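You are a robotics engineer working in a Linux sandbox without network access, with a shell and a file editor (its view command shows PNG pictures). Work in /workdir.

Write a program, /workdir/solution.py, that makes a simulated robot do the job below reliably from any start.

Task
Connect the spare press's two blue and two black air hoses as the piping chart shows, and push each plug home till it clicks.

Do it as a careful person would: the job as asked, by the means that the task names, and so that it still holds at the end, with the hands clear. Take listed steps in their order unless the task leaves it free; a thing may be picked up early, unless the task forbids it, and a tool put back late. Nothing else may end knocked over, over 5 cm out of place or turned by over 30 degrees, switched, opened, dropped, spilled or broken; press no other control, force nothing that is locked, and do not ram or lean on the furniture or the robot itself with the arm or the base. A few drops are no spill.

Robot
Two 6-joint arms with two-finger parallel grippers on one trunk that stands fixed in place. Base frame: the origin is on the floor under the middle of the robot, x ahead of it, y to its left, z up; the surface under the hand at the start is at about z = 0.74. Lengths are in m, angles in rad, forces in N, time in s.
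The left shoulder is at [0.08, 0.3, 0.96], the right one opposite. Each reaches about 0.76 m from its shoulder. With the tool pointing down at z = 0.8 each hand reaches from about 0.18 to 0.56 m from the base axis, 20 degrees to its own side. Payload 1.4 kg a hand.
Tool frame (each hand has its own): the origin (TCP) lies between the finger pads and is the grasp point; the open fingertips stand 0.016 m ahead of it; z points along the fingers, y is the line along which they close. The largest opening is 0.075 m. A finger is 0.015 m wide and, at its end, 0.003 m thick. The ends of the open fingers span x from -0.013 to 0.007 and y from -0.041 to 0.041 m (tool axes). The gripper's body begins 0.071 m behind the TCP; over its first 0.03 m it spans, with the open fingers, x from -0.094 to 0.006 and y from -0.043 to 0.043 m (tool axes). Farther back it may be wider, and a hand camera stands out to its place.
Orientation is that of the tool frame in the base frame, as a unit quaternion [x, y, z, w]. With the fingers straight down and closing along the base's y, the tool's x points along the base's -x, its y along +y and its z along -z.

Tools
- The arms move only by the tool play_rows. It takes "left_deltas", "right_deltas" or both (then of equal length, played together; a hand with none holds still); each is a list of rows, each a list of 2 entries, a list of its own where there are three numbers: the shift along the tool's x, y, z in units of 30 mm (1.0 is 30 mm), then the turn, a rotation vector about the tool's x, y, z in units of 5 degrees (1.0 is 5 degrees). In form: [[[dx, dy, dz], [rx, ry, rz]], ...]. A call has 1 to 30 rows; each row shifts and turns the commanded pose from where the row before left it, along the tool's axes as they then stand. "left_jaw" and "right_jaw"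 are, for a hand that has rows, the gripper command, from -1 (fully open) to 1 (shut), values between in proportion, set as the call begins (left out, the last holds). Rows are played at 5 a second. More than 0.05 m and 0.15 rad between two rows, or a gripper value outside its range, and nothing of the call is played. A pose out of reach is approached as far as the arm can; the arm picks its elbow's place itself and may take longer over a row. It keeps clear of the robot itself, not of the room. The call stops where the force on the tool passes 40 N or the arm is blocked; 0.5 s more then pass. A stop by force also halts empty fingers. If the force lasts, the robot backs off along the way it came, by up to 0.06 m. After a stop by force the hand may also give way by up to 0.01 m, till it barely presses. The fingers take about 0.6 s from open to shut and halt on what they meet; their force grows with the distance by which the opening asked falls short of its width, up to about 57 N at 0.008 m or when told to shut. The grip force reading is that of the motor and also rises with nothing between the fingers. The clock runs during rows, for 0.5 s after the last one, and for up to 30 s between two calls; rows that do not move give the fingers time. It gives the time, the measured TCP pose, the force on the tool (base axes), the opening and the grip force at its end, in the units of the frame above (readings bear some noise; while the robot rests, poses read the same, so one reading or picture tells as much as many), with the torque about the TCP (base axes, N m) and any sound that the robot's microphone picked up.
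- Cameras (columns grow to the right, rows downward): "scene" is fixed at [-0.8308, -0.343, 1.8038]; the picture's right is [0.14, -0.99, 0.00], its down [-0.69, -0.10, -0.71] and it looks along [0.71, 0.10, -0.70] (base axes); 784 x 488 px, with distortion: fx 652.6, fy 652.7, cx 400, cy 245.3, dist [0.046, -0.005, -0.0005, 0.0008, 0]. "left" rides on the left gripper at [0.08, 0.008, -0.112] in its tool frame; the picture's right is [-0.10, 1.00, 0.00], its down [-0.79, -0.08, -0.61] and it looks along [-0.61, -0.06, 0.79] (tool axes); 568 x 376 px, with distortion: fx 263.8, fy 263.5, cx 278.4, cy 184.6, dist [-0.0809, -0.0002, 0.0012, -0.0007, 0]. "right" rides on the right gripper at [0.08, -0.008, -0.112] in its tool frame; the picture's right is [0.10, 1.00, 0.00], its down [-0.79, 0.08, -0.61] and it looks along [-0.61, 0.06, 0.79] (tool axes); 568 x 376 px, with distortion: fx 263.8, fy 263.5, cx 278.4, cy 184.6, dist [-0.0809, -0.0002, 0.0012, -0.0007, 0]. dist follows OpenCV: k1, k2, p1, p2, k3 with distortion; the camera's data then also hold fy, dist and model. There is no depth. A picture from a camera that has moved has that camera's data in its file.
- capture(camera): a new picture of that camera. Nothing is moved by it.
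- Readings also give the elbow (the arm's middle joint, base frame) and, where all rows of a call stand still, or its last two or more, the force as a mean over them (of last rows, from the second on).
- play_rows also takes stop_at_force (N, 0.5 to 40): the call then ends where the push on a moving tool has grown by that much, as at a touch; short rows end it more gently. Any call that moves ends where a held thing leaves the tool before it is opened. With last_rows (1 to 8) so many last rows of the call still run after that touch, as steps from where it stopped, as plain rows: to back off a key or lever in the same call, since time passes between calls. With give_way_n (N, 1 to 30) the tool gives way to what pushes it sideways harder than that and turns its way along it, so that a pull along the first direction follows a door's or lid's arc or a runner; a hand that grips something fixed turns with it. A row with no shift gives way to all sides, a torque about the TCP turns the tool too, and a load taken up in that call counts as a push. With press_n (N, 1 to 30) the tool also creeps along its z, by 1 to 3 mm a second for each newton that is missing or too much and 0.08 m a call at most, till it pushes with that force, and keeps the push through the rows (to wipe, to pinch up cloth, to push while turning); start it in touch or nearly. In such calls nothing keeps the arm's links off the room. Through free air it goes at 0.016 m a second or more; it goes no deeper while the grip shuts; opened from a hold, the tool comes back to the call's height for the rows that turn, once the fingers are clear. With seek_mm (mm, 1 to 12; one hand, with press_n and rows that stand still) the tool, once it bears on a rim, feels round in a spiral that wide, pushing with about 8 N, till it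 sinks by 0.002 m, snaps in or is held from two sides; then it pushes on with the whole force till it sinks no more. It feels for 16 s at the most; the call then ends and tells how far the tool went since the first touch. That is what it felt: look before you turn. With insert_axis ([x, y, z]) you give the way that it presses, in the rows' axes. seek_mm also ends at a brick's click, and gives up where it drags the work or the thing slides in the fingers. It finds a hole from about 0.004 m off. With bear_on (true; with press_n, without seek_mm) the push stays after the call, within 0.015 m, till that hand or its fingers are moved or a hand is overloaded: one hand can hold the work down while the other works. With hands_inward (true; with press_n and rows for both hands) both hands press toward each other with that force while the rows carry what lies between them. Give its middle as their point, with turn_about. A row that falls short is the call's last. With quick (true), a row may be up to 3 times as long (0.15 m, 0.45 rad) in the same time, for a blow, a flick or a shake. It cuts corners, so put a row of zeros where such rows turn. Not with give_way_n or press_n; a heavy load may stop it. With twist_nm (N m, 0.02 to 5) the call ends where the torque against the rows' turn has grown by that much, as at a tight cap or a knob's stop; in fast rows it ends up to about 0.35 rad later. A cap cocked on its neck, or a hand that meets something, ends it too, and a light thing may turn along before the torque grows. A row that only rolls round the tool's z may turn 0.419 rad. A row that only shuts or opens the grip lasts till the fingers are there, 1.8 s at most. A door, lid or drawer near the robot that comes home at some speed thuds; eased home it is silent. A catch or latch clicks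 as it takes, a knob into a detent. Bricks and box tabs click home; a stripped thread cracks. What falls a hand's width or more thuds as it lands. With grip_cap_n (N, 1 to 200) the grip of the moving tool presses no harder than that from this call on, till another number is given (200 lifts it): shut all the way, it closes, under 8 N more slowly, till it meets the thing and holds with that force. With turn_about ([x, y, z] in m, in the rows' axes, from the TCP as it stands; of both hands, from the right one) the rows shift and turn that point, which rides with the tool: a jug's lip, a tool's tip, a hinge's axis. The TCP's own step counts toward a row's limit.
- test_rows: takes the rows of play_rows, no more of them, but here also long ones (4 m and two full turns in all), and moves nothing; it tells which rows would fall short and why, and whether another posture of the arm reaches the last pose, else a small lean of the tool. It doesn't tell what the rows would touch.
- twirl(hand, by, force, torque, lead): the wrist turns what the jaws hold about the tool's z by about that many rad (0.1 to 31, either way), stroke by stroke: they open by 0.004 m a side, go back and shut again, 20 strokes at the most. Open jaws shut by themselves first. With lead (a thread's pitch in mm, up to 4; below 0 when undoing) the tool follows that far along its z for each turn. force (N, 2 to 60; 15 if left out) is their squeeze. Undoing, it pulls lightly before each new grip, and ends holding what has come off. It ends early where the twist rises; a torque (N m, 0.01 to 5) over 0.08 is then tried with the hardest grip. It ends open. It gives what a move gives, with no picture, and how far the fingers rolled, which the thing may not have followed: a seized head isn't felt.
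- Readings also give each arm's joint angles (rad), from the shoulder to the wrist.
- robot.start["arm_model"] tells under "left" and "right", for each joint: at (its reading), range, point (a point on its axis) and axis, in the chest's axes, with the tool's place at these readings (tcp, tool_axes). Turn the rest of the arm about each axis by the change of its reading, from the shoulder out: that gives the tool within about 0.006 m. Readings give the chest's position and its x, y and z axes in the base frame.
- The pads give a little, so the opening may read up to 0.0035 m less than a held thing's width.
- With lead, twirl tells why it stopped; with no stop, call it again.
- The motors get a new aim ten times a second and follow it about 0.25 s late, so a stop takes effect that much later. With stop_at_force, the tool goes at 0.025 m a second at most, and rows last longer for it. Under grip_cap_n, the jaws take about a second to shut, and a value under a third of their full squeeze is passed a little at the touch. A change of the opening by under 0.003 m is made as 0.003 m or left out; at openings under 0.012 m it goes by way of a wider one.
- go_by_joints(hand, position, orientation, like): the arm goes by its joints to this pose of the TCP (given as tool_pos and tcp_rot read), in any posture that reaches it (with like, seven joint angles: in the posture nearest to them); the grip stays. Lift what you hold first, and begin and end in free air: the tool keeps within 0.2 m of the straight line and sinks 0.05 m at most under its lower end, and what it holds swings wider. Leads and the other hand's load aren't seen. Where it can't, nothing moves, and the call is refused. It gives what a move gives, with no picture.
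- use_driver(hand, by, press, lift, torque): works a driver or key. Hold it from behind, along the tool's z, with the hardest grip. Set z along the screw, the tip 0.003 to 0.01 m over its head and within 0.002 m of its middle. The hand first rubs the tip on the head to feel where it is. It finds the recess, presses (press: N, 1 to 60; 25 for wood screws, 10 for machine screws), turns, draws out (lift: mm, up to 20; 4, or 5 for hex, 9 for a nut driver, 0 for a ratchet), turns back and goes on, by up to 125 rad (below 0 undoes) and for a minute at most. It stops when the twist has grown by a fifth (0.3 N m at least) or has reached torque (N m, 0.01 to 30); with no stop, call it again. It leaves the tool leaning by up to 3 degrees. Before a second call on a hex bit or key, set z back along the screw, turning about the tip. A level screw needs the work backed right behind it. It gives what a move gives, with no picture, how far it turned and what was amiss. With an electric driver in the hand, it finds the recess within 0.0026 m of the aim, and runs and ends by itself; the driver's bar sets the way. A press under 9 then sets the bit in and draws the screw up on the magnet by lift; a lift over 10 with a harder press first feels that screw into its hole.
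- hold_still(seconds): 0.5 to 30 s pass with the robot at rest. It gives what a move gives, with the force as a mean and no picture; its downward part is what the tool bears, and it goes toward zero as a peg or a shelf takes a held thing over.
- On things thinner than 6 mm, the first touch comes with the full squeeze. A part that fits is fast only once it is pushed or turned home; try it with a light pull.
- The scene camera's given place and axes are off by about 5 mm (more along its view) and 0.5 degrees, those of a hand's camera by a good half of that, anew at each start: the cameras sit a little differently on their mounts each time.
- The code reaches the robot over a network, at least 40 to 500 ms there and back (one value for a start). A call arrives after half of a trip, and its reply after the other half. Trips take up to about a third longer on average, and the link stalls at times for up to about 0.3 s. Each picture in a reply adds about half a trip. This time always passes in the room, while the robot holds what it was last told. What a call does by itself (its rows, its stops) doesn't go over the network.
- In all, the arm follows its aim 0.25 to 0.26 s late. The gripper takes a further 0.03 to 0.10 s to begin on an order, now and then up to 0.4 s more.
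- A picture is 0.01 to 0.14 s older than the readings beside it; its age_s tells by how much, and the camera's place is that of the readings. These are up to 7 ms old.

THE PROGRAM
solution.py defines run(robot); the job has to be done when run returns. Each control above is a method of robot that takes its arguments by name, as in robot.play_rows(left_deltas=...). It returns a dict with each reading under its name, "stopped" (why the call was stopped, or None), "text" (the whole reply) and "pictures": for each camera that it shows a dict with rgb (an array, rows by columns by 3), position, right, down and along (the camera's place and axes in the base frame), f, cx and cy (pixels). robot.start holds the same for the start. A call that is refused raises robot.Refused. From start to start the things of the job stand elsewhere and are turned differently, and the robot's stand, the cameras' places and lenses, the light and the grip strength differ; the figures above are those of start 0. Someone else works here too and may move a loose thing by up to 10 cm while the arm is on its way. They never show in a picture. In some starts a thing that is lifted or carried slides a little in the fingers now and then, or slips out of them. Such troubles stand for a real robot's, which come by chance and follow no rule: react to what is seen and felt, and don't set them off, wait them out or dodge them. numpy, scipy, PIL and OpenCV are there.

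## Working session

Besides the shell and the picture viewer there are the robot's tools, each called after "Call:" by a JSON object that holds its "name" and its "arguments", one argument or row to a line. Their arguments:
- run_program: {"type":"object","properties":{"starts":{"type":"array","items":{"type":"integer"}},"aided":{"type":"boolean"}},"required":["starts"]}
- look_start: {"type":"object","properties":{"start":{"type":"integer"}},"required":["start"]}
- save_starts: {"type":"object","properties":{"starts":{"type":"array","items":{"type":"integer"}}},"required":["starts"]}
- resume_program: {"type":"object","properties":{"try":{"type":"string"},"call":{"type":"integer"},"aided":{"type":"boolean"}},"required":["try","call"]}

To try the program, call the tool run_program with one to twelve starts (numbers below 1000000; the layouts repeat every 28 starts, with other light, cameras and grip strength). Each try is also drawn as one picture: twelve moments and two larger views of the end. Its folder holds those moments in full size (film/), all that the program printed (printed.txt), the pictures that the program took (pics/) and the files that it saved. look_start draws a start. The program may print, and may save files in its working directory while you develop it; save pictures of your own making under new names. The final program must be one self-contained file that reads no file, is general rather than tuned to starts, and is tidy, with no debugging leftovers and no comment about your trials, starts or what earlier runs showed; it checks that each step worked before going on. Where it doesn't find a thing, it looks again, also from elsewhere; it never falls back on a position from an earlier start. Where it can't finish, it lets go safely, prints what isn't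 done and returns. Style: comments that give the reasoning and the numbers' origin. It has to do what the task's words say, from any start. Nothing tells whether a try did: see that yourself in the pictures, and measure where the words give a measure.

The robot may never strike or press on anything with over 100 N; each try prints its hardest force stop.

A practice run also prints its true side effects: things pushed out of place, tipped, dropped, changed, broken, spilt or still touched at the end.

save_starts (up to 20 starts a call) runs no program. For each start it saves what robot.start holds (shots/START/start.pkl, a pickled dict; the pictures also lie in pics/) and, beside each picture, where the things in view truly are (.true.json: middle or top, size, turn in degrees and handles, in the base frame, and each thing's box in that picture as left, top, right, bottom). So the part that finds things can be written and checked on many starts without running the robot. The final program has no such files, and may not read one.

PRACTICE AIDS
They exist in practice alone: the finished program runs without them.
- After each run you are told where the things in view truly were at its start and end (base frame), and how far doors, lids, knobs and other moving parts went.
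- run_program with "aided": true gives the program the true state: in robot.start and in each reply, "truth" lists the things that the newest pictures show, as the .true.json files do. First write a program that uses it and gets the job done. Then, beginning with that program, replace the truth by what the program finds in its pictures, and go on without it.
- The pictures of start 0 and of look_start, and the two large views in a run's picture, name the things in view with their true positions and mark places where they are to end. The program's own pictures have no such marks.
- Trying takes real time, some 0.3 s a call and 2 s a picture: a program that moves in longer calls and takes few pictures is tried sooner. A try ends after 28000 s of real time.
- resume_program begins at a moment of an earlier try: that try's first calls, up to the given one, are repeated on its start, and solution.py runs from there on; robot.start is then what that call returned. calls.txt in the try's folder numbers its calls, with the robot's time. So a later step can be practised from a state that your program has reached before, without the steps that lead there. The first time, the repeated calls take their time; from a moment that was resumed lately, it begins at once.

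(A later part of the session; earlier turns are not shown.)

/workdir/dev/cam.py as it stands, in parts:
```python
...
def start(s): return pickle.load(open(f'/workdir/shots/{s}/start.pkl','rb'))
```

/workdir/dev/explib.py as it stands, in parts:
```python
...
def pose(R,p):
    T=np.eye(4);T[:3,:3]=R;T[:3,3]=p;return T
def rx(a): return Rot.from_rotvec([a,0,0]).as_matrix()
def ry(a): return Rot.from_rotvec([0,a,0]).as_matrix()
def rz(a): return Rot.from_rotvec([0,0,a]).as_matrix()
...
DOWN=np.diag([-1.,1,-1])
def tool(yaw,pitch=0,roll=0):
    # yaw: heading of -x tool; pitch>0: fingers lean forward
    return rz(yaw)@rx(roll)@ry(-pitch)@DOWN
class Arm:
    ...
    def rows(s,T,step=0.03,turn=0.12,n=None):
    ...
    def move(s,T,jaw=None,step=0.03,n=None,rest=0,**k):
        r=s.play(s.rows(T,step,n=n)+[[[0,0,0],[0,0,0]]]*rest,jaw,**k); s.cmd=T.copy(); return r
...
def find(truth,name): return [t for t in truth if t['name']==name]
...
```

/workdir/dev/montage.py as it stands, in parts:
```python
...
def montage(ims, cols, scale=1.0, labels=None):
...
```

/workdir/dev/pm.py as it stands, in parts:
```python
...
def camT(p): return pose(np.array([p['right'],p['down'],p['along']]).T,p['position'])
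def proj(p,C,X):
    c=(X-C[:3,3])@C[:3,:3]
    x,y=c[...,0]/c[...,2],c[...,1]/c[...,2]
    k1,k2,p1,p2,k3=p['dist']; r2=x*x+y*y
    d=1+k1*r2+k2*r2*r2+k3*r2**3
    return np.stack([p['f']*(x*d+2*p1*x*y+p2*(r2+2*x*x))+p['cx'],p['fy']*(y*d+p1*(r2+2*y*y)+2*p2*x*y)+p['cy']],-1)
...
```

```bash
cd /workdir; head -32 runs/005_start7/printed.txt | cut -c1-170; python3 - <<'E'
import sys; sys.path.insert(0,'dev')
import pickle,cv2; from montage import montage
L=pickle.load(open('runs/005_start7/logl.pkl','rb'))
print([(i,l['tag']) for i,l in enumerate(L)])
g=lambda i:L[i]['pic']['rgb'][:,:,::-1]
cv2.imwrite('dev/m.png',montage([cv2.convertScaleAbs(g(i),alpha=1.3) for i in (0,5,7,9,10,12,15,17,23)],3,1.0,[0,5,7,9,10,12,15,17,23]))
E
```

```text
jaw p [ 0.2958 -0.4961  0.8639] e [-4.2  3.9  3.9] [-0.1  0.5 -0.8] F [-4.5, 3.4, -0.5] w 0.075 0.0 []
jaw p [ 0.2963 -0.4975  0.864 ] e [-3.7  2.5  4. ] [-0.2  0.2 -0.7] F [-5.7, 4.1, -0.1] w 0.06 0.1 []
jaw p [ 0.2967 -0.4975  0.864 ] e [-3.3  2.5  4. ] [-0.3  0.2 -0.6] F [-4.4, 3.7, -0.4] w 0.045 0.0 []
jaw p [ 0.2972 -0.4978  0.864 ] e [-2.8  2.2  4. ] [-0.3  0.2 -0.7] F [-3.8, 3.9, -0.6] w 0.03 0.0 []
jaw p [ 0.2974 -0.4978  0.864 ] e [-2.6  2.2  4. ] [-0.3  0.1 -0.7] F [-3.2, 3.1, 0.6] w 0.015 0.0 []
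jaw p [ 0.2975 -0.4979  0.8641] e [-2.5  2.1  4.1] [-0.3  0.1 -0.7] F [-3.9, 2.7, -0.2] w 0.0 39.6 []
jaw p [ 0.2976 -0.498   0.8641] e [-2.4  2.   4.1] [-0.3  0.1 -0.7] F [-4.0, 2.6, 0.4] w 0.075 0.0 []
jaw p [0.2973 0.5582 0.8629] e [-2.7 -1.8  2.9] [0.3 0.5 0.5] F [-5.4, -4.7, -0.2] w 0.075 0.0 []
jaw p [0.2977 0.5582 0.863 ] e [-2.3 -1.8  3. ] [0.3 0.5 0.3] F [-2.8, -2.7, -0.1] w 0.06 0.0 []
jaw p [0.2977 0.5585 0.863 ] e [-2.3 -1.5  3. ] [0.3 0.5 0.5] F [-2.7, -2.4, 0.2] w 0.045 0.1 []
jaw p [0.2977 0.5586 0.8631] e [-2.3 -1.4  3.1] [0.3 0.3 0.5] F [-2.2, -2.3, -0.4] w 0.03 0.1 []
jaw p [0.2977 0.5587 0.8631] e [-2.3 -1.3  3.1] [0.3 0.3 0.5] F [-3.0, -2.5, -0.5] w 0.015 0.1 []
jaw p [0.2985 0.5592 0.8636] e [-1.5 -0.8  3.6] [0.3 0.3 0.3] F [-5.6, -4.7, -0.6] w 0.0 39.1 []
jaw p [0.2989 0.5593 0.8636] e [-1.1 -0.7  3.6] [0.3 0.2 0.2] F [-2.7, -3.5, -0.3] w 0.0748 0.1 []
above p [0.4024 0.2944 0.8625] e [-1.6 -2.6 -4.5] [-0.3  1.3 -0.9] F [5.6, 0.4, -0.4] w 0.0378 0.1 []
above p [0.4045 0.2947 0.8207] e [ 0.5 -2.3  3.7] [-0.3 -0.1 -0.8] F [0.7, 0.4, 1.6] w 0.0378 0.1 []
above p [0.4037 0.295  0.79  ] e [-0.3 -2.   3. ] [-0.3  0.1 -0.7] F [0.4, 0.5, 1.0] w 0.0378 0.1 []
down 0.025 p [0.406  0.2954 0.7769] e [ 2.  -1.6  4.9] [-0.2 -0.3 -0.7] F [0.6, 0.7, 2.8] w 0.0378 0.1 []
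down 0.018 p [0.4072 0.2952 0.7714] e [ 3.2 -1.8  6.4] [-0.2 -0.5 -0.6] F [0.6, 0.2, 2.6] w 0.0378 0.0 []
down 0.014 p [0.4082 0.295  0.7673] e [ 4.2 -2.   6.3] [-0.2 -0.5 -0.6] F [0.0, 0.3, 3.1] w 0.0378 0.0 []
down 0.01 p [0.4087 0.2952 0.7635] e [ 4.7 -1.8  6.5] [-0.2 -0.5 -0.6] F [1.4, -0.3, 3.1] w 0.0378 0.1 []
down 0.006 p [0.409  0.2953 0.7595] e [ 5.  -1.7  6.5] [-0.2 -0.6 -0.6] F [0.7, -0.8, 3.1] w 0.0378 0.0 []
down 0.002 p [0.4094 0.2956 0.7572] e [ 5.4 -1.4  8.2] [-0.2 -0.8 -0.6] F [-1.4, -0.9, 5.2] w 0.0377 0.1 []
up p [0.4095 0.2957 0.7577] e [ 5.5 -1.3 -0.3] [-0.2 -0.8 -0.6] F [3.8, -1.1, 0.5] w 0.0377 0.1 []
shut p [0.4088 0.2963 0.7578] e [ 4.8 -0.7 -0.2] [-0.1 -0.5 -0.6] F [3.4, 0.7, 0.0] w 0.0122 50.8 []
lift p [0.4012 0.2959 0.7891] e [-5.8 -1.1 -7.9] [-0.1  1.  -0.6] F [-0.1, 0.7, -3.4] w 0.0122 51.5 []
[([0.369, 0.427, 0.747], 104.0, 91), ([0.38, 0.388, 0.747], 96.0, 96), ([0.405, 0.34, 0.747], 93.0, 90), ([0.397, 0.294, 0.778], 86.0, 92)]
lift p [0.4023 0.2962 0.8566] e [ -4.7  -0.8 -10.4] [-0.1  1.2 -0.6] F [0.3, -1.3, -3.6] w 0.0122 51.0 []
[([0.369, 0.426, 0.747], 104.0, 91), ([0.38, 0.386, 0.747], 96.0, 95), ([0.405, 0.343, 0.747], 100.0, 89), ([0.397, 0.295, 0.846], 86.0, 92)]
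lift p [0.4064 0.2963 0.9371] e [-0.6 -0.7 -9.9] [ 0.   1.1 -0.6] F [-0.2, -0.6, -2.4] w 0.0122 51.6 []
[([0.369, 0.426, 0.747], 104.0, 91), ([0.38, 0.386, 0.747], 96.0, 95), ([0.392, 0.348, 0.75], -165.0, 64), ([0.401, 0.295, 0.926], 86.0, 92)]
lift p [0.3857 0.1484 0.9453] e [-1.3  1.4 -1.7] [-0.4  0.1 -0.9] F [-5.0, 4.0, -3.4] w 0.0122 50.7 []
[(0, 'jaw -1'), (1, 'jaw -0.6'), (2, 'jaw -0.2'), (3, 'jaw 0.2'), (4, 'jaw 0.6'), (5, 'jaw 1'), (6, 'jaw -1'), (7, 'above'), (8, 'above'), (9, 'above'), (10, 'down'), (11, 's'), (12, 'shut'), (13, 'lift'), (14, 's'), (15, 'lift'), (16, 's'), (17, 'lift'), (18, 's'), (19, 'lift'), (20, 's'), (21, 'lift'), (22, 's'), (23, 'lift'), (24, 's')]
```

View /workdir/dev/m.png

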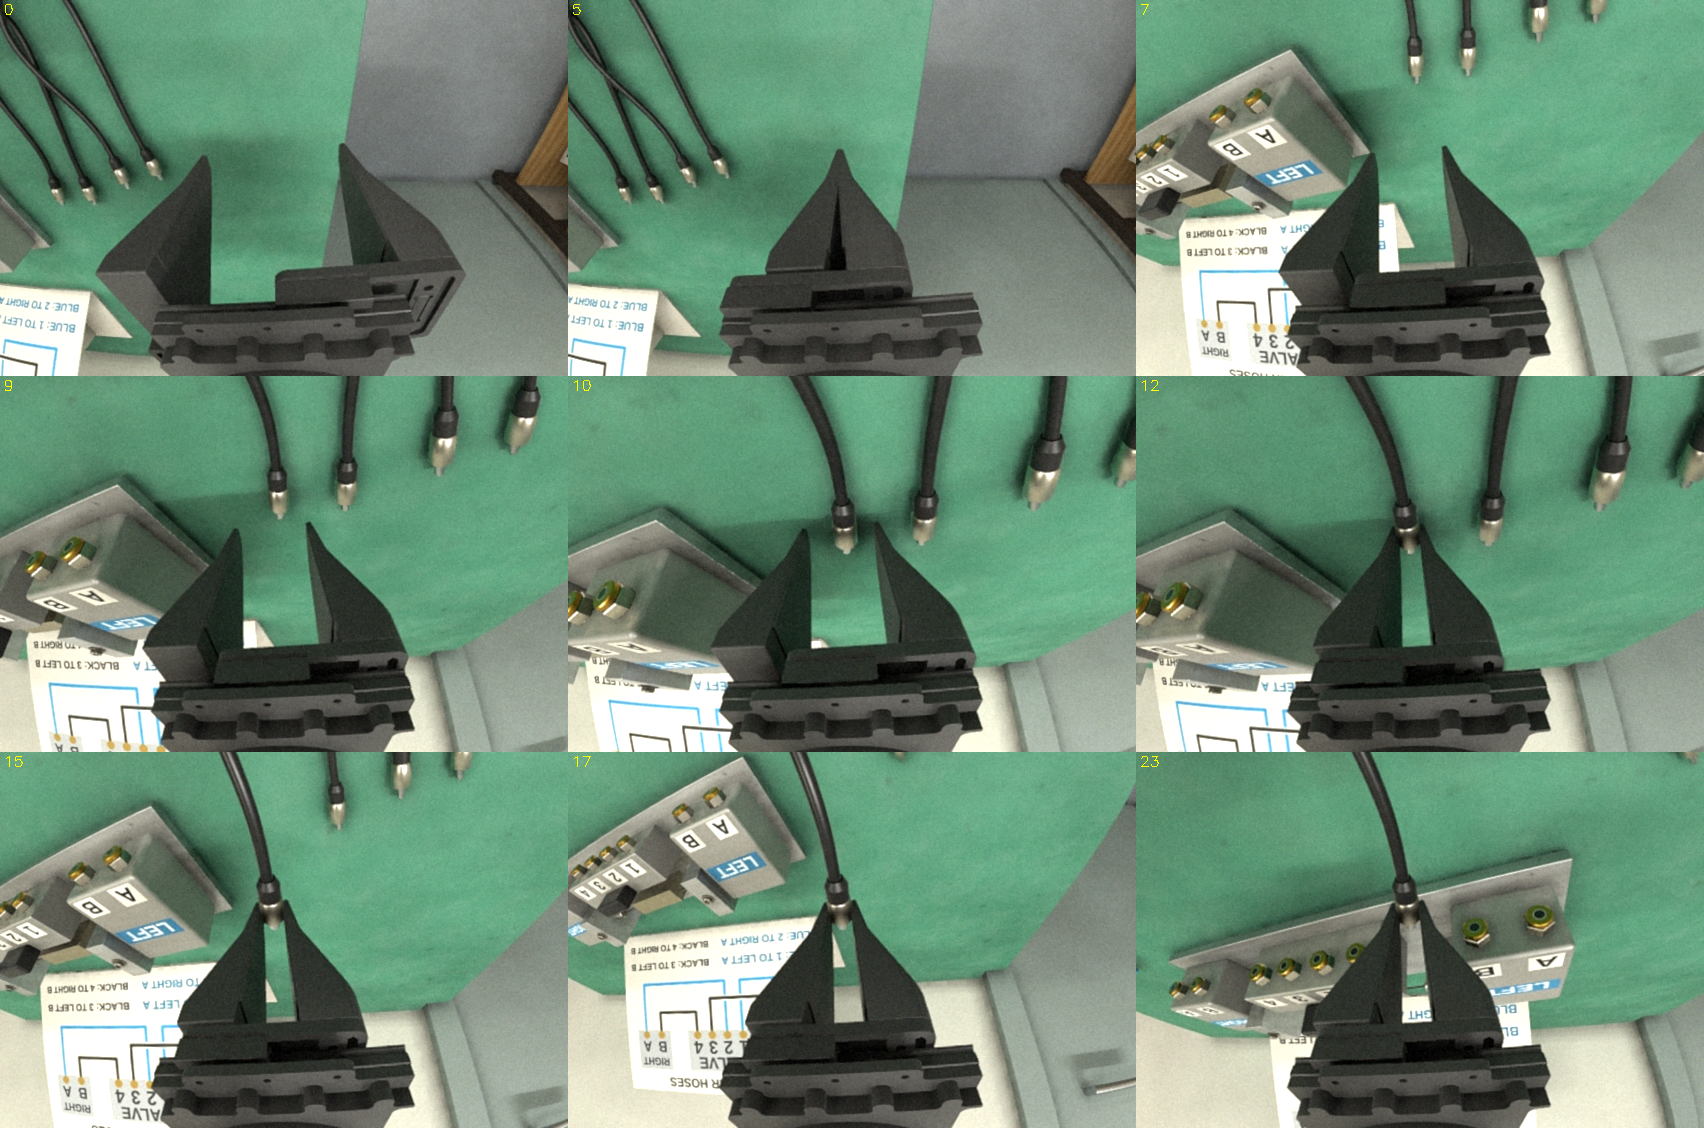

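```bash
cd /workdir; python3 - <<'E'
import sys; sys.path.insert(0,'dev')
import pickle,cv2,numpy as np; from montage import montage
L=pickle.load(open('runs/005_start7/logl.pkl','rb'))
g=lambda i:L[i]['pic']['rgb'][:,:,::-1]
a=montage([cv2.convertScaleAbs(g(i)[0:260,150:500],alpha=1.7) for i in (18,20,24)],3,1.6)
b=cv2.imread('runs/004_start7/pics/063_scene.png')[0:330,130:560]
c=g(12)[100:200,220:320];d=g(10)[100:200,220:320]
b=np.hstack([cv2.resize(cv2.convertScaleAbs(b,alpha=1.7),(680,500),interpolation=cv2.INTER_CUBIC)]+[cv2.resize(cv2.convertScaleAbs(x,alpha=1.5),(500,500),interpolation=cv2.INTER_CUBIC) for x in (c,d)])
cv2.imwrite('dev/m.png',np.vstack([a,b]))
E
```

```text
(no output)
```

View /workdir/dev/m.png

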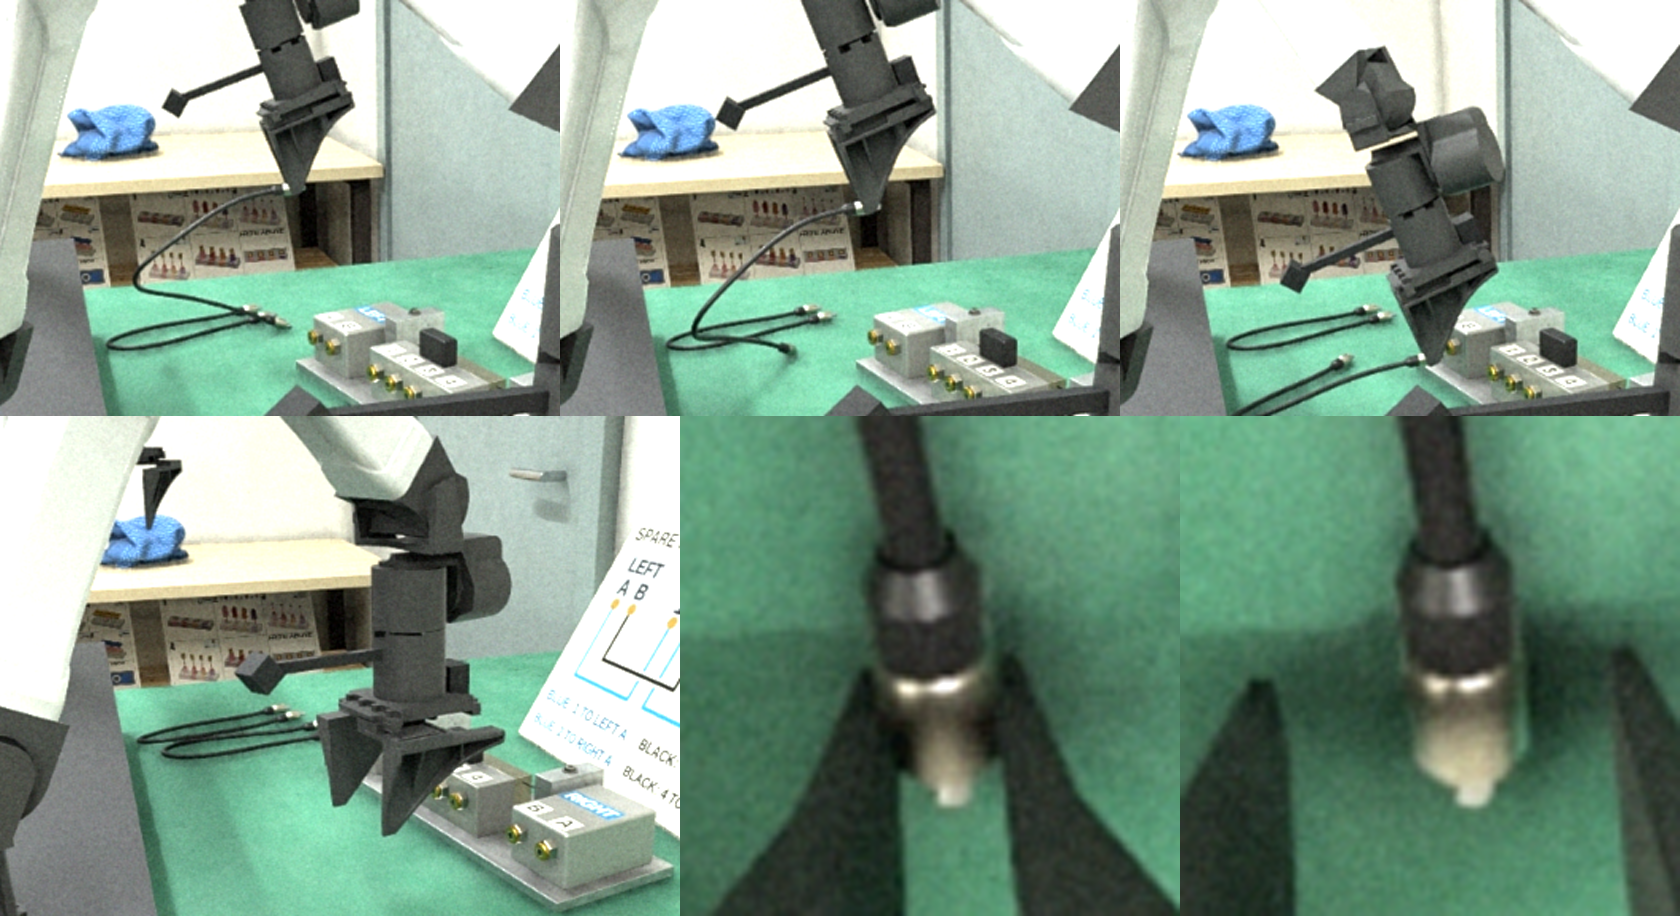

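```bash
cd /workdir; cat >> dev/explib.py <<'E'
SIDE={'left':1,'right':-1}
UP,FA,FB=0.264,0.245,0.06
WT=np.array([0.044,0,0.1663])
def canon(h,q):
    s=SIDE[h];return np.array([-s*q[0],q[1],q[3],q[4],s*(q[5]-np.pi/2),s*q[6]])
def chain(h,q):
    R=rz(q[0]);p=np.array([.06,SIDE[h]*.3,.96]);ax=[R[:,2]];pt=[p]
    for a,l in ((q[1],(.02,0,0)),(q[2]-np.pi/2,(0,0,UP)),(q[3]-np.pi/2,(FA,0,FB))):
        p=p+R@l;R=R@ry(a);ax.append(R[:,1]);pt.append(p)
    p=p+R@[0,0,-.074];R=R@rx(q[4]);ax.append(R[:,0]);pt.append(p)
    R=R@rz(q[5]);ax.append(R[:,2]);pt.append(p)
    R=R@DOWN
    return pose(R,p+R@WT),np.array(ax),np.array(pt)
def fk(h,q): return chain(h,q)[0]
def jac(h,q):
    T,ax,pt=chain(h,q);return np.vstack([np.cross(ax,T[:3,3]-pt).T,ax.T])
def ik(h,T):
    W=T[:3,3]-T[:3,:3]@WT-[.06,SIDE[h]*.3,.96];th=np.arctan2(W[1],W[0])
    f,a,c=Rot.from_matrix(rz(-th)@T[:3,:3]@DOWN).as_euler('YXZ')
    r,z=np.hypot(W[0],W[1])-.02+.074*np.sin(f),W[2]+.074*np.cos(f)
    L=np.hypot(FA,FB);d=np.hypot(r,z);k=(d*d-UP*UP-L*L)/(2*UP*L)
    if abs(k)>1:return None
    e=np.arccos(k);q2=np.arctan2(r,z)-np.arctan2(L*np.sin(e),UP+L*np.cos(e));q4=e+np.arctan2(FB,FA)
    return np.array([th,q2,q4,f-q2-q4+np.pi,a,c])
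E
cat > dev/e3.py <<'E'
def run(robot):
    rng=np.random.default_rng(0);out=[]
    a=Arm(robot,'left'); b=Arm(robot,'right')
    for h,T in ((b,pose(tool(0,20*D),[0.3,-0.5,0.9])),(b,pose(tool(0,20*D),[0.45,-0.05,0.88])),(a,pose(tool(0,20*D),[0.42,0.3,0.86]))):
        h.move(T,rest=1);q0=ik(h.h,T)
        for k in range(40):
            q=q0+rng.uniform(-1,1,6)*np.array([.02,.02,.03,.04,.04,.04])*(1 if k<25 else .5)
            h.move(fk(h.h,q),n=2);out.append((h.h,q,{k:v for k,v in h.last.items() if k!='text'}))
            if k%5==0:
                h.last=robot.hold_still(seconds=1);out.append((h.h,q,{k:v for k,v in h.last.items() if k!='text'}))
    pickle.dump(out,open('fr.pkl','wb'))
    a.move(pose(tool(0),[0.3,0.4,1.0]))
    b.move(pose(tool(0),[0.35,-0.35,0.95]))
    for yawp,cx,cy in ((-129,.275,-.437),(-140,.279,-.431),(-123,.272,-.431)):
      P=pose(rz(yawp*D),[cx,cy,.74])
      for u in (-.051,.017,.051,.14,.18):
        s=''
        for pit in (-10,0,10,20,30):
          for back in (0.02,.045):
            T=pose(tool((yawp+90)*D,pit*D),(P@[u,-.06-back,.0437+.009,1])[:3])
            T1=T.copy();T1[:3,3]+=(P[:3,:3]@[0,.06,.12])
            c=b.cmd.copy();rows=b.rows(T1,n=1);b.cmd=T1;rows+=b.rows(T,n=1);b.cmd=c
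            r=robot.test_rows(right_deltas=rows)
            t=r['text']
            s+=' | %d %d: '%(pit,back*1000)+('ok' if 'short' not in t else t[t.find('(row'):][5:].replace("the arm would meet the robot's body",'body').replace('no clear posture reaches the last pose from here','').replace('short by','')[:42])
        print(yawp,u,s)
E
cat dev/explib.py dev/e3.py > solution.py; python3 - <<'E'
import sys; sys.path.insert(0,'dev')
from explib import *; from cam import start
S=start(1)
for h in SIDE:
    q=canon(h,S[h+'_joint angles']);T=fk(h,q);print(T[:3,3],S[h+'_tool_pos'],Rot.from_matrix(T[:3,:3]).as_quat(),S[h+'_tcp_rot'],ik(h,T)-q)
E
```

```text
[0.2597 0.3696 0.9808] [0.2596, 0.3697, 0.9806] [ 0.0085  1.     -0.0034  0.0039] [0.008, 1.0, -0.004, 0.003] [ 0. -0.  0. -0.  0.  0.]
[0.2708 0.0021 0.9822] [0.2703, 0.0023, 0.9819] [-0.006   1.      0.0022 -0.0013] [-0.007, 1.0, 0.003, -0.002] [-0. -0. -0.  0.  0.  0.]
```

Call:
{"name": "run_program", "arguments": {
  "starts": [14]
}}

```text
start 14: the program ran to its end; ended at 186 s after 299 calls; force stops 0; side effects: none; picture: runs/006_start14/film.png
truly, at the start (base frame, m): blue air hose middle [-0.002, -0.52, 0.747]; blue hose plug middle [-0.102, -0.465, 0.747], turned -132.0 degrees; blue hose plug middle [-0.074, -0.436, 0.747], turned -140.0 degrees; blue air hose middle [0.037, -0.56, 0.747]; blue hose plug middle [-0.066, -0.509, 0.747], turned -131.0 degrees; blue hose plug middle [-0.038, -0.479, 0.747], turned -138.0 degrees; black air hose middle [0.493, -0.056, 0.744]; black hose plug middle [0.587, -0.12, 0.747], turned 42.0 degrees; black hose plug middle [0.557, -0.15, 0.747], turned 34.0 degrees; black air hose middle [0.386, -0.106, 0.744]; black hose plug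 middle [0.489, -0.154, 0.747], turned 52.0 degrees; black hose plug middle [0.465, -0.187, 0.747], turned 44.0 degrees; spare press middle [0.275, -0.437, 0.787], turned -129.0 degrees; piping chart middle [0.441, -0.594, 0.873], turned -135.0 degrees
truly, at the end (base frame, m): blue air hose middle [-0.002, -0.52, 0.747]; blue hose plug middle [-0.102, -0.465, 0.747], turned -132.0 degrees; blue hose plug middle [-0.074, -0.436, 0.747], turned -140.0 degrees; blue air hose middle [0.037, -0.56, 0.747]; blue hose plug middle [-0.066, -0.509, 0.747], turned -131.0 degrees; blue hose plug middle [-0.038, -0.479, 0.747], turned -138.0 degrees; black air hose middle [0.493, -0.056, 0.744]; black hose plug middle [0.587, -0.12, 0.747], turned 42.0 degrees; black hose plug middle [0.557, -0.15, 0.747], turned 34.0 degrees; black air hose middle [0.386, -0.106, 0.744]; black hose plug middle [0.489, -0.154, 0.747], turned 52.0 degrees; black hose plug middle [0.465, -0.187, 0.747], turned 44.0 degrees; spare press middle [0.275, -0.437, 0.787], turned -129.0 degrees; piping chart middle [0.441, -0.594, 0.873], turned -135.0 degrees
; ) | 30 20: 2: body;  0.122 m and 0.0 rad; ) | 30 45: 1: body;  0.019 m and 0.122 rad; )
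-140 0.14  | -10 20: 2: body;  0.026 m and 0.0 rad; ) | -10 45: 2: body;  0.078 m and 0.0 rad; ) | 0 20: 2: body;  0.033 m and 0.0 rad; ) | 0 45: 2: body;  0.075 m and 0.0 rad; ) | 10 20: 2: body;  0.042 m and 0.0 rad; ) | 10 45: 2: body;  0.075 m and 0.0 rad; ) | 20 20: 2: body;  0.05 m and 0.0 rad; ) | 20 45: 2: body;  0.076 m and 0.0 rad; ) | 30 20: 2: body;  0.063 m and 0.0 rad; ) | 30 45: 2: body;  0.077 m and 0.0 rad; )
-140 0.18  | -10 20: ok | -10 45: 2: body;  0.017 m and 0.0 rad; ; it does w | 0 20: ok | 0 45: 2: body;  0.028 m and 0.0 rad; ; it does w | 10 20: 2: body;  0.007 m and 0.0 rad; ; it does w | 10 45: 2: body;  0.037 m and 0.0 rad; ; it does w | 20 20: 2: body;  0.021 m and 0.0 rad; ; it does w | 20 45: 2: body;  0.044 m and 0.0 rad; ) | 30 20: 2: body;  0.03 m and 0.0 rad; ; it does wi | 30 45: 2: body;  0.05 m and 0.0 rad; )
-123 -0.051  | -10 20: ok | -10 45: ok | 0 20: ok | 0 45: ok | 10 20: ok | 10 45: 2: body;  0.073 m and 0.0 rad; ; it does w | 20 20: ok | 20 45: 2: body;  0.108 m and 0.0 rad; ; it does w | 30 20: 2: body;  0.024 m and 0.0 rad; ; it does w | 30 45: 2: body;  0.135 m and 0.0 rad; ; it does w
-123 0.017  | -10 20: ok | -10 45: 2: body;  0.056 m and 0.0 rad; ) | 0 20: ok | 0 45: 2: body;  0.052 m and 0.0 rad; ) | 10 20: 2: body;  0.014 m and 0.0 rad; ; it does w | 10 45: 2: body;  0.091 m and 0.0 rad; ) | 20 20: 2: body;  0.073 m and 0.0 rad; ; it does w | 20 45: 2: body;  0.121 m and 0.0 rad; ) | 30 20: 2: body;  0.106 m and 0.0 rad; ; it does w | 30 45: 1: body;  0.014 m and 0.07 rad; )
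-123 0.051  | -10 20: ok | -10 45: 2: body;  0.005 m and 0.0 rad; ; it does w | 0 20: ok | 0 45: 2: body;  0.006 m and 0.0 rad; ; it does w | 10 20: 2: body;  0.007 m and 0.0 rad; ; it does w | 10 45: 2: body;  0.022 m and 0.0 rad; ; it does w | 20 20: 2: body;  0.033 m and 0.0 rad; ; it does w | 20 45: 2: body;  0.069 m and 0.0 rad; ) | 30 20: 2: body;  0.061 m and 0.0 rad; ; it does w | 30 45: 2: body;  0.111 m and 0.0 rad; )
-123 0.14  | -10 20: ok | -10 45: ok | 0 20: ok | 0 45: ok | 10 20: ok | 10 45: 2: body;  0.017 m and 0.0 rad; ; it does w | 20 20: ok | 20 45: 2: body;  0.025 m and 0.0 rad; ; it does w | 30 20: 2: body;  0.02 m and 0.0 rad; ; it does wi | 30 45: 2: body;  0.034 m and 0.0 rad; ; it does w
-123 0.18  | -10 20: ok | -10 45: ok | 0 20: ok | 0 45: ok | 10 20: ok | 10 45: ok | 20 20: ok | 20 45: ok | 30 20: ok | 30 45: ok
```

```bash
cd /workdir; sed -e 's/ m and 0.0 rad//g; s/; it does w[i]*/*/g; s/; )//g; s/: 2: body; / X/g' runs/006_start14/printed.txt | cut -c1-220; cat > dev/t6.py <<'E'
from explib import *
O=pickle.load(open('runs/006_start14/fr.pkl','rb'))
for blk in range(3):
    o=O[blk*48:(blk+1)*48];h=o[0][0]
    qc=np.array([x[1] for x in o]);q=np.array([canon(h,x[2][h+'_joint angles']) for x in o])
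    tau=np.array([jac(h,qq).T@np.r_[x[2][h+'_force'],x[2][h+'_ft_torque']] for qq,x in zip(q,o)])
    e=qc-q;print(h,q[0])
    for j in range(6):
        A=np.c_[e[:,j],np.ones(48)];k=np.linalg.lstsq(A,tau[:,j],rcond=None)[0]
        dq=np.diff(q[:,j]);up=e[1:,j][dq>.003];dn=e[1:,j][dq<-.003]
        print(j,'K',k.round(2),'res',np.std(A@k-tau[:,j]).round(2),'up',len(up),(up.mean()*1e3).round(1),(up.std()*1e3).round(1),'dn',len(dn),(dn.mean()*1e3).round(1),(dn.std()*1e3).round(1),'range',(e[:,j].min()*1e3).round(1),(e[:,j].max()*1e3).round(1))
for j in (1,2,3):
    print('cmd',((qc-q[0])[:22,j]*1e3).round().astype(int));print('q  ',((q-q[0])[:22,j]*1e3).round().astype(int))
E
python3 dev/t6.py
```

```text
-129 -0.051  | -10 20: ok | -10 45: ok | 0 20: ok | 0 45: ok | 10 20: ok | 10 45: ok | 20 20: ok | 20 45: ok | 30 20 X 0.024; * | 30 45 X 0.024; *
-129 0.017  | -10 20: ok | -10 45 X 0.045 | 0 20: ok | 0 45 X 0.052 | 10 20 X 0.015; * | 10 45 X 0.086 | 20 20 X 0.028; * | 20 45 X 0.119 | 30 20 X 0.056; * | 30 45: 1: body;  0.01 m and 0.052 rad
-129 0.051  | -10 20: ok | -10 45 X 0.006; * | 0 20: ok | 0 45 X 0.029; * | 10 20 X 0.007; * | 10 45 X 0.077; * | 20 20 X 0.034; * | 20 45 X 0.112 | 30 20 X 0.061; * | 30 45: 1: body;  0.007 m and 0.035 rad
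-129 0.14  | -10 20: ok | -10 45 X 0.007; * | 0 20: ok | 0 45 X 0.02; * | 10 20: ok | 10 45 X 0.028; * | 20 20 X 0.016; * | 20 45 X 0.037; * | 30 20 X 0.027; * | 30 45 X 0.042; *
-129 0.18  | -10 20: ok | -10 45: ok | 0 20: ok | 0 45: ok | 10 20: ok | 10 45: ok | 20 20: ok | 20 45: ok | 30 20 X 0.008; * | 30 45 X 0.022; *
-140 -0.051  | -10 20: ok | -10 45: ok | 0 20: ok | 0 45: ok | 10 20: ok | 10 45: ok | 20 20: ok | 20 45: ok | 30 20 X 0.013; * | 30 45 X 0.021; *
-140 0.017  | -10 20: ok | -10 45 X 0.028 | 0 20: ok | 0 45 X 0.037 | 10 20 X 0.018; * | 10 45 X 0.071 | 20 20 X 0.028; * | 20 45 X 0.105 | 30 20 X 0.036; * | 30 45 X 0.134
-140 0.051  | -10 20 X 0.038 | -10 45 X 0.092 | 0 20 X 0.033 | 0 45 X 0.089 | 10 20 X 0.052 | 10 45 X 0.098 | 20 20 X 0.094 | 20 45 X 0.127 | 30 20 X 0.122 | 30 45: 1: body;  0.019 m and 0.122 rad
-140 0.14  | -10 20 X 0.026 | -10 45 X 0.078 | 0 20 X 0.033 | 0 45 X 0.075 | 10 20 X 0.042 | 10 45 X 0.075 | 20 20 X 0.05 | 20 45 X 0.076 | 30 20 X 0.063 | 30 45 X 0.077
-140 0.18  | -10 20: ok | -10 45 X 0.017; * | 0 20: ok | 0 45 X 0.028; * | 10 20 X 0.007; * | 10 45 X 0.037; * | 20 20 X 0.021; * | 20 45 X 0.044 | 30 20 X 0.03; * | 30 45 X 0.05
-123 -0.051  | -10 20: ok | -10 45: ok | 0 20: ok | 0 45: ok | 10 20: ok | 10 45 X 0.073; * | 20 20: ok | 20 45 X 0.108; * | 30 20 X 0.024; * | 30 45 X 0.135; *
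-123 0.017  | -10 20: ok | -10 45 X 0.056 | 0 20: ok | 0 45 X 0.052 | 10 20 X 0.014; * | 10 45 X 0.091 | 20 20 X 0.073; * | 20 45 X 0.121 | 30 20 X 0.106; * | 30 45: 1: body;  0.014 m and 0.07 rad
-123 0.051  | -10 20: ok | -10 45 X 0.005; * | 0 20: ok | 0 45 X 0.006; * | 10 20 X 0.007; * | 10 45 X 0.022; * | 20 20 X 0.033; * | 20 45 X 0.069 | 30 20 X 0.061; * | 30 45 X 0.111
-123 0.14  | -10 20: ok | -10 45: ok | 0 20: ok | 0 45: ok | 10 20: ok | 10 45 X 0.017; * | 20 20: ok | 20 45 X 0.025; * | 30 20 X 0.02; * | 30 45 X 0.034; *
-123 0.18  | -10 20: ok | -10 45: ok | 0 20: ok | 0 45: ok | 10 20: ok | 10 45: ok | 20 20: ok | 20 45: ok | 30 20: ok | 30 45: ok
right [-0.726   0.073   2.035   0.726   0.2408  0.719 ]
0 K [-39.68   0.06] res 0.18 up 13 6.4 2.4 dn 14 -2.4 3.8 range -10.2 10.5
1 K [-14.08   0.13] res 0.64 up 3 12.4 2.0 dn 1 -14.0 0.0 range -14.7 17.6
2 K [-94.41  -0.02] res 0.64 up 10 10.8 2.4 dn 8 -15.5 5.2 range -24.3 15.6
3 K [-14.02   0.02] res 0.72 up 16 6.8 9.3 dn 13 -12.5 9.0 range -23.6 18.9
4 K [-8.54 -0.02] res 0.14 up 15 11.1 5.1 dn 13 -10.3 4.4 range -16.8 18.2
5 K [-5.3  -0.01] res 0.11 up 13 11.3 2.9 dn 11 -13.0 3.5 range -18.7 15.5
right [ 0.583   0.653   1.361   0.843  -0.1762 -0.552 ]
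0 K [-35.17   0.05] res 0.27 up 13 5.2 2.8 dn 14 -3.7 2.6 range -7.4 10.5
1 K [-9.04  0.1 ] res 0.74 up 2 12.4 2.0 dn 0 nan nan range -16.4 21.4
2 K [-77.79   0.28] res 0.86 up 6 12.0 5.9 dn 8 -12.3 4.8 range -19.8 22.6
3 K [-0.5   0.16] res 0.85 up 12 7.9 11.6 dn 14 -16.5 4.5 range -26.2 21.0
4 K [-2.17  0.  ] res 0.12 up 11 9.9 3.8 dn 13 -15.3 2.8 range -20.8 15.7
5 K [-5.87  0.02] res 0.11 up 9 13.2 3.8 dn 13 -10.5 3.9 range -14.2 19.3
left [0.002  0.265  1.983  0.525  0.0032 0.    ]
0 K [-35.64   0.01] res 0.24 up 11 3.4 2.8 dn 9 -5.9 2.5 range -11.6 9.2
1 K [-19.71   0.12] res 0.56 up 2 18.7 1.1 dn 0 nan nan range -13.3 20.2
2 K [-99.87   0.29] res 0.46 up 10 9.9 5.2 dn 4 -13.4 3.7 range -19.1 19.7
3 K [-8.77  0.2 ] res 0.63 up 10 13.4 3.6 dn 6 -17.2 7.5 range -26.4 22.8
4 K [-3.43  0.02] res 0.14 up 13 14.0 3.1 dn 13 -11.3 4.3 range -18.3 19.4
5 K [-5.42  0.  ] res 0.05 up 10 12.9 3.2 dn 11 -10.4 2.9 range -16.1 19.9
cmd [20 20 13 22 31 16 18 18 28 -2 17  5 10 10 26  6 20  0 16 16 14 20]
q   [ 0  0  0  4 11 11 11 11 13 11 11 11 11 11 13 13 13 11 13 13 13 13]
cmd [ 11  11  16  16 -16 -10  29  29   9   5  39   5  10  10  13  18  17  11  -8  -8   2  23]
q   [ 0  1  7  8  3  1 15 19 17 17 28 19 19 19 19 19 19 19  1  1  1 10]
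cmd [-18 -18   1 -16  23  31   6   6 -32  14  15  -6   1   1  25 -25  25 -33 -18 -18   2  17]
q   [  0  -1  -1  -1   7  21  21  21 -12  -5   2   2   2   2  11  -8  13  -7  -8  -8  -3   2]/workdir/dev/t6.py:11: RuntimeWarning: Mean of empty slice.
  print(j,'K',k.round(2),'res',np.std(A@k-tau[:,j]).round(2),'up',len(up),(up.mean()*1e3).round(1),(up.std()*1e3).round(1),'dn',len(dn),(dn.mean()*1e3).round(1),(dn.std()*1e3).round(1),'range',(e[:,j].min()*1e3).round(1),(e[:,j].max()*1e3).round(1))
numpy/_core/_methods.py:144: RuntimeWarning: invalid value encountered in scalar divide
  ret = ret.dtype.type(ret / rcount)
numpy/_core/_methods.py:222: RuntimeWarning: Degrees of freedom <= 0 for slice
  ret = _var(a, axis=axis, dtype=dtype, out=out, ddof=ddof,
numpy/_core/_methods.py:180: RuntimeWarning: invalid value encountered in divide
  arrmean = um.true_divide(arrmean, div, out=arrmean,
numpy/_core/_methods.py:214: RuntimeWarning: invalid value encountered in scalar divide
  ret = ret.dtype.type(ret / rcount)
```

```bash
cd /workdir; cat > dev/t7.py <<'E'
from pm import *; from montage import montage
outs=[]
for h,f in (('right','logr'),('left','logl')):
    L=pickle.load(open(f'runs/005_start7/{f}.pkl','rb'))[:6]
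    psi=np.radians(np.arange(28,80,.1));sl=np.arange(-.9,.9,.002)
    E=[]
    for l in L:
        rd=l['read'];T=pose(Rot.from_quat(rd[h+'_tcp_rot']).as_matrix(),rd[h+'_tool_pos']);C=np.linalg.inv(T)@camT(l['pic'])
        d=np.stack(np.broadcast_arrays(-np.sin(psi)[:,None],sl[None],np.cos(psi)[:,None]),-1)
        uv=proj(l['pic'],C,C[:3,3]+d).astype(np.float32)
        im=cv2.remap(l['pic']['rgb'],uv[...,0],uv[...,1],cv2.INTER_CUBIC);outs.append(im[:,:,::-1])
        E.append((rd[h+'_width'],im.astype(float),C))
    if h=='right':
      print(C[:3,3])
      for k in list(range(36,70,4))+list(range(70,330,15)):
        res=[]
        for w,im,C in E[:5]:
            g=cv2.GaussianBlur(im[k-1:k+2].mean(0)[None,:,1],(0,0),1)[0]
            lo=np.percentile(g[200:700],3);m=g<lo+32
            e=np.flatnonzero(np.diff(m.astype(int)))
            e=[i for i in e if 60<i<840]
            if len(e)==4: res.append([w]+[sl[i]+.001 for i in e])
        if len(res)<3: continue
        res=np.array(res);s='%.1f n%d'%(psi[k]/D,len(res))
        for j,sg in ((1,-1),(2,-1),(3,1),(4,1)):
            rr=res if j!=2 else res[res[:,0]>.025]
            if len(rr)<2: continue
            a,b=np.polyfit(sg*rr[:,0]/2,rr[:,j],1);rho=1/a
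            s+='  (%5.1f %5.1f %5.1f)'%((C[0,3]-rho*np.sin(psi[k]))*1e3,(C[1,3]+b*rho)*1e3,(C[2,3]+rho*np.cos(psi[k]))*1e3)
        print(s)
cv2.imwrite('dev/m.png',montage([cv2.convertScaleAbs(outs[i],alpha=2.2) for i in (0,3,6,9)],2,1))
E
python3 dev/t7.py
```

```text
[ 0.0798 -0.0078 -0.1124]
44.0 n4  (  6.0 -15.6 -36.0)  (-26.5   0.5  -2.4)  (-25.1   2.9  -3.9)  (  4.3  19.7 -34.3)
45.5 n5  (  5.3 -17.5 -39.3)  (-26.3   1.0  -8.2)  (-27.1   2.8  -7.4)  (  4.9  20.7 -38.9)
47.0 n5  (  5.3 -19.1 -43.0)  (-27.7   1.0 -12.2)  (-30.7   3.3  -9.4)  (  4.9  22.2 -42.6)
48.5 n5  (  4.9 -20.8 -46.2)  (-29.9   0.8 -15.4)  (-32.5   3.1 -13.1)  (  4.1  24.2 -45.5)
50.0 n5  (  4.8 -21.9 -49.6)  (-32.8   0.5 -18.0)  (-36.0   3.6 -15.3)  (  4.4  25.4 -49.2)
51.5 n5  (  3.6 -23.0 -51.9)  (-36.6   0.1 -19.9)  (-37.6   3.4 -19.1)  (  4.8  26.5 -52.8)
56.0 n3  (  5.8  -4.0 -62.6)  (-47.1  -1.0 -26.9)  (-44.5   3.7 -28.6)  (  4.9   6.3 -62.0)
```

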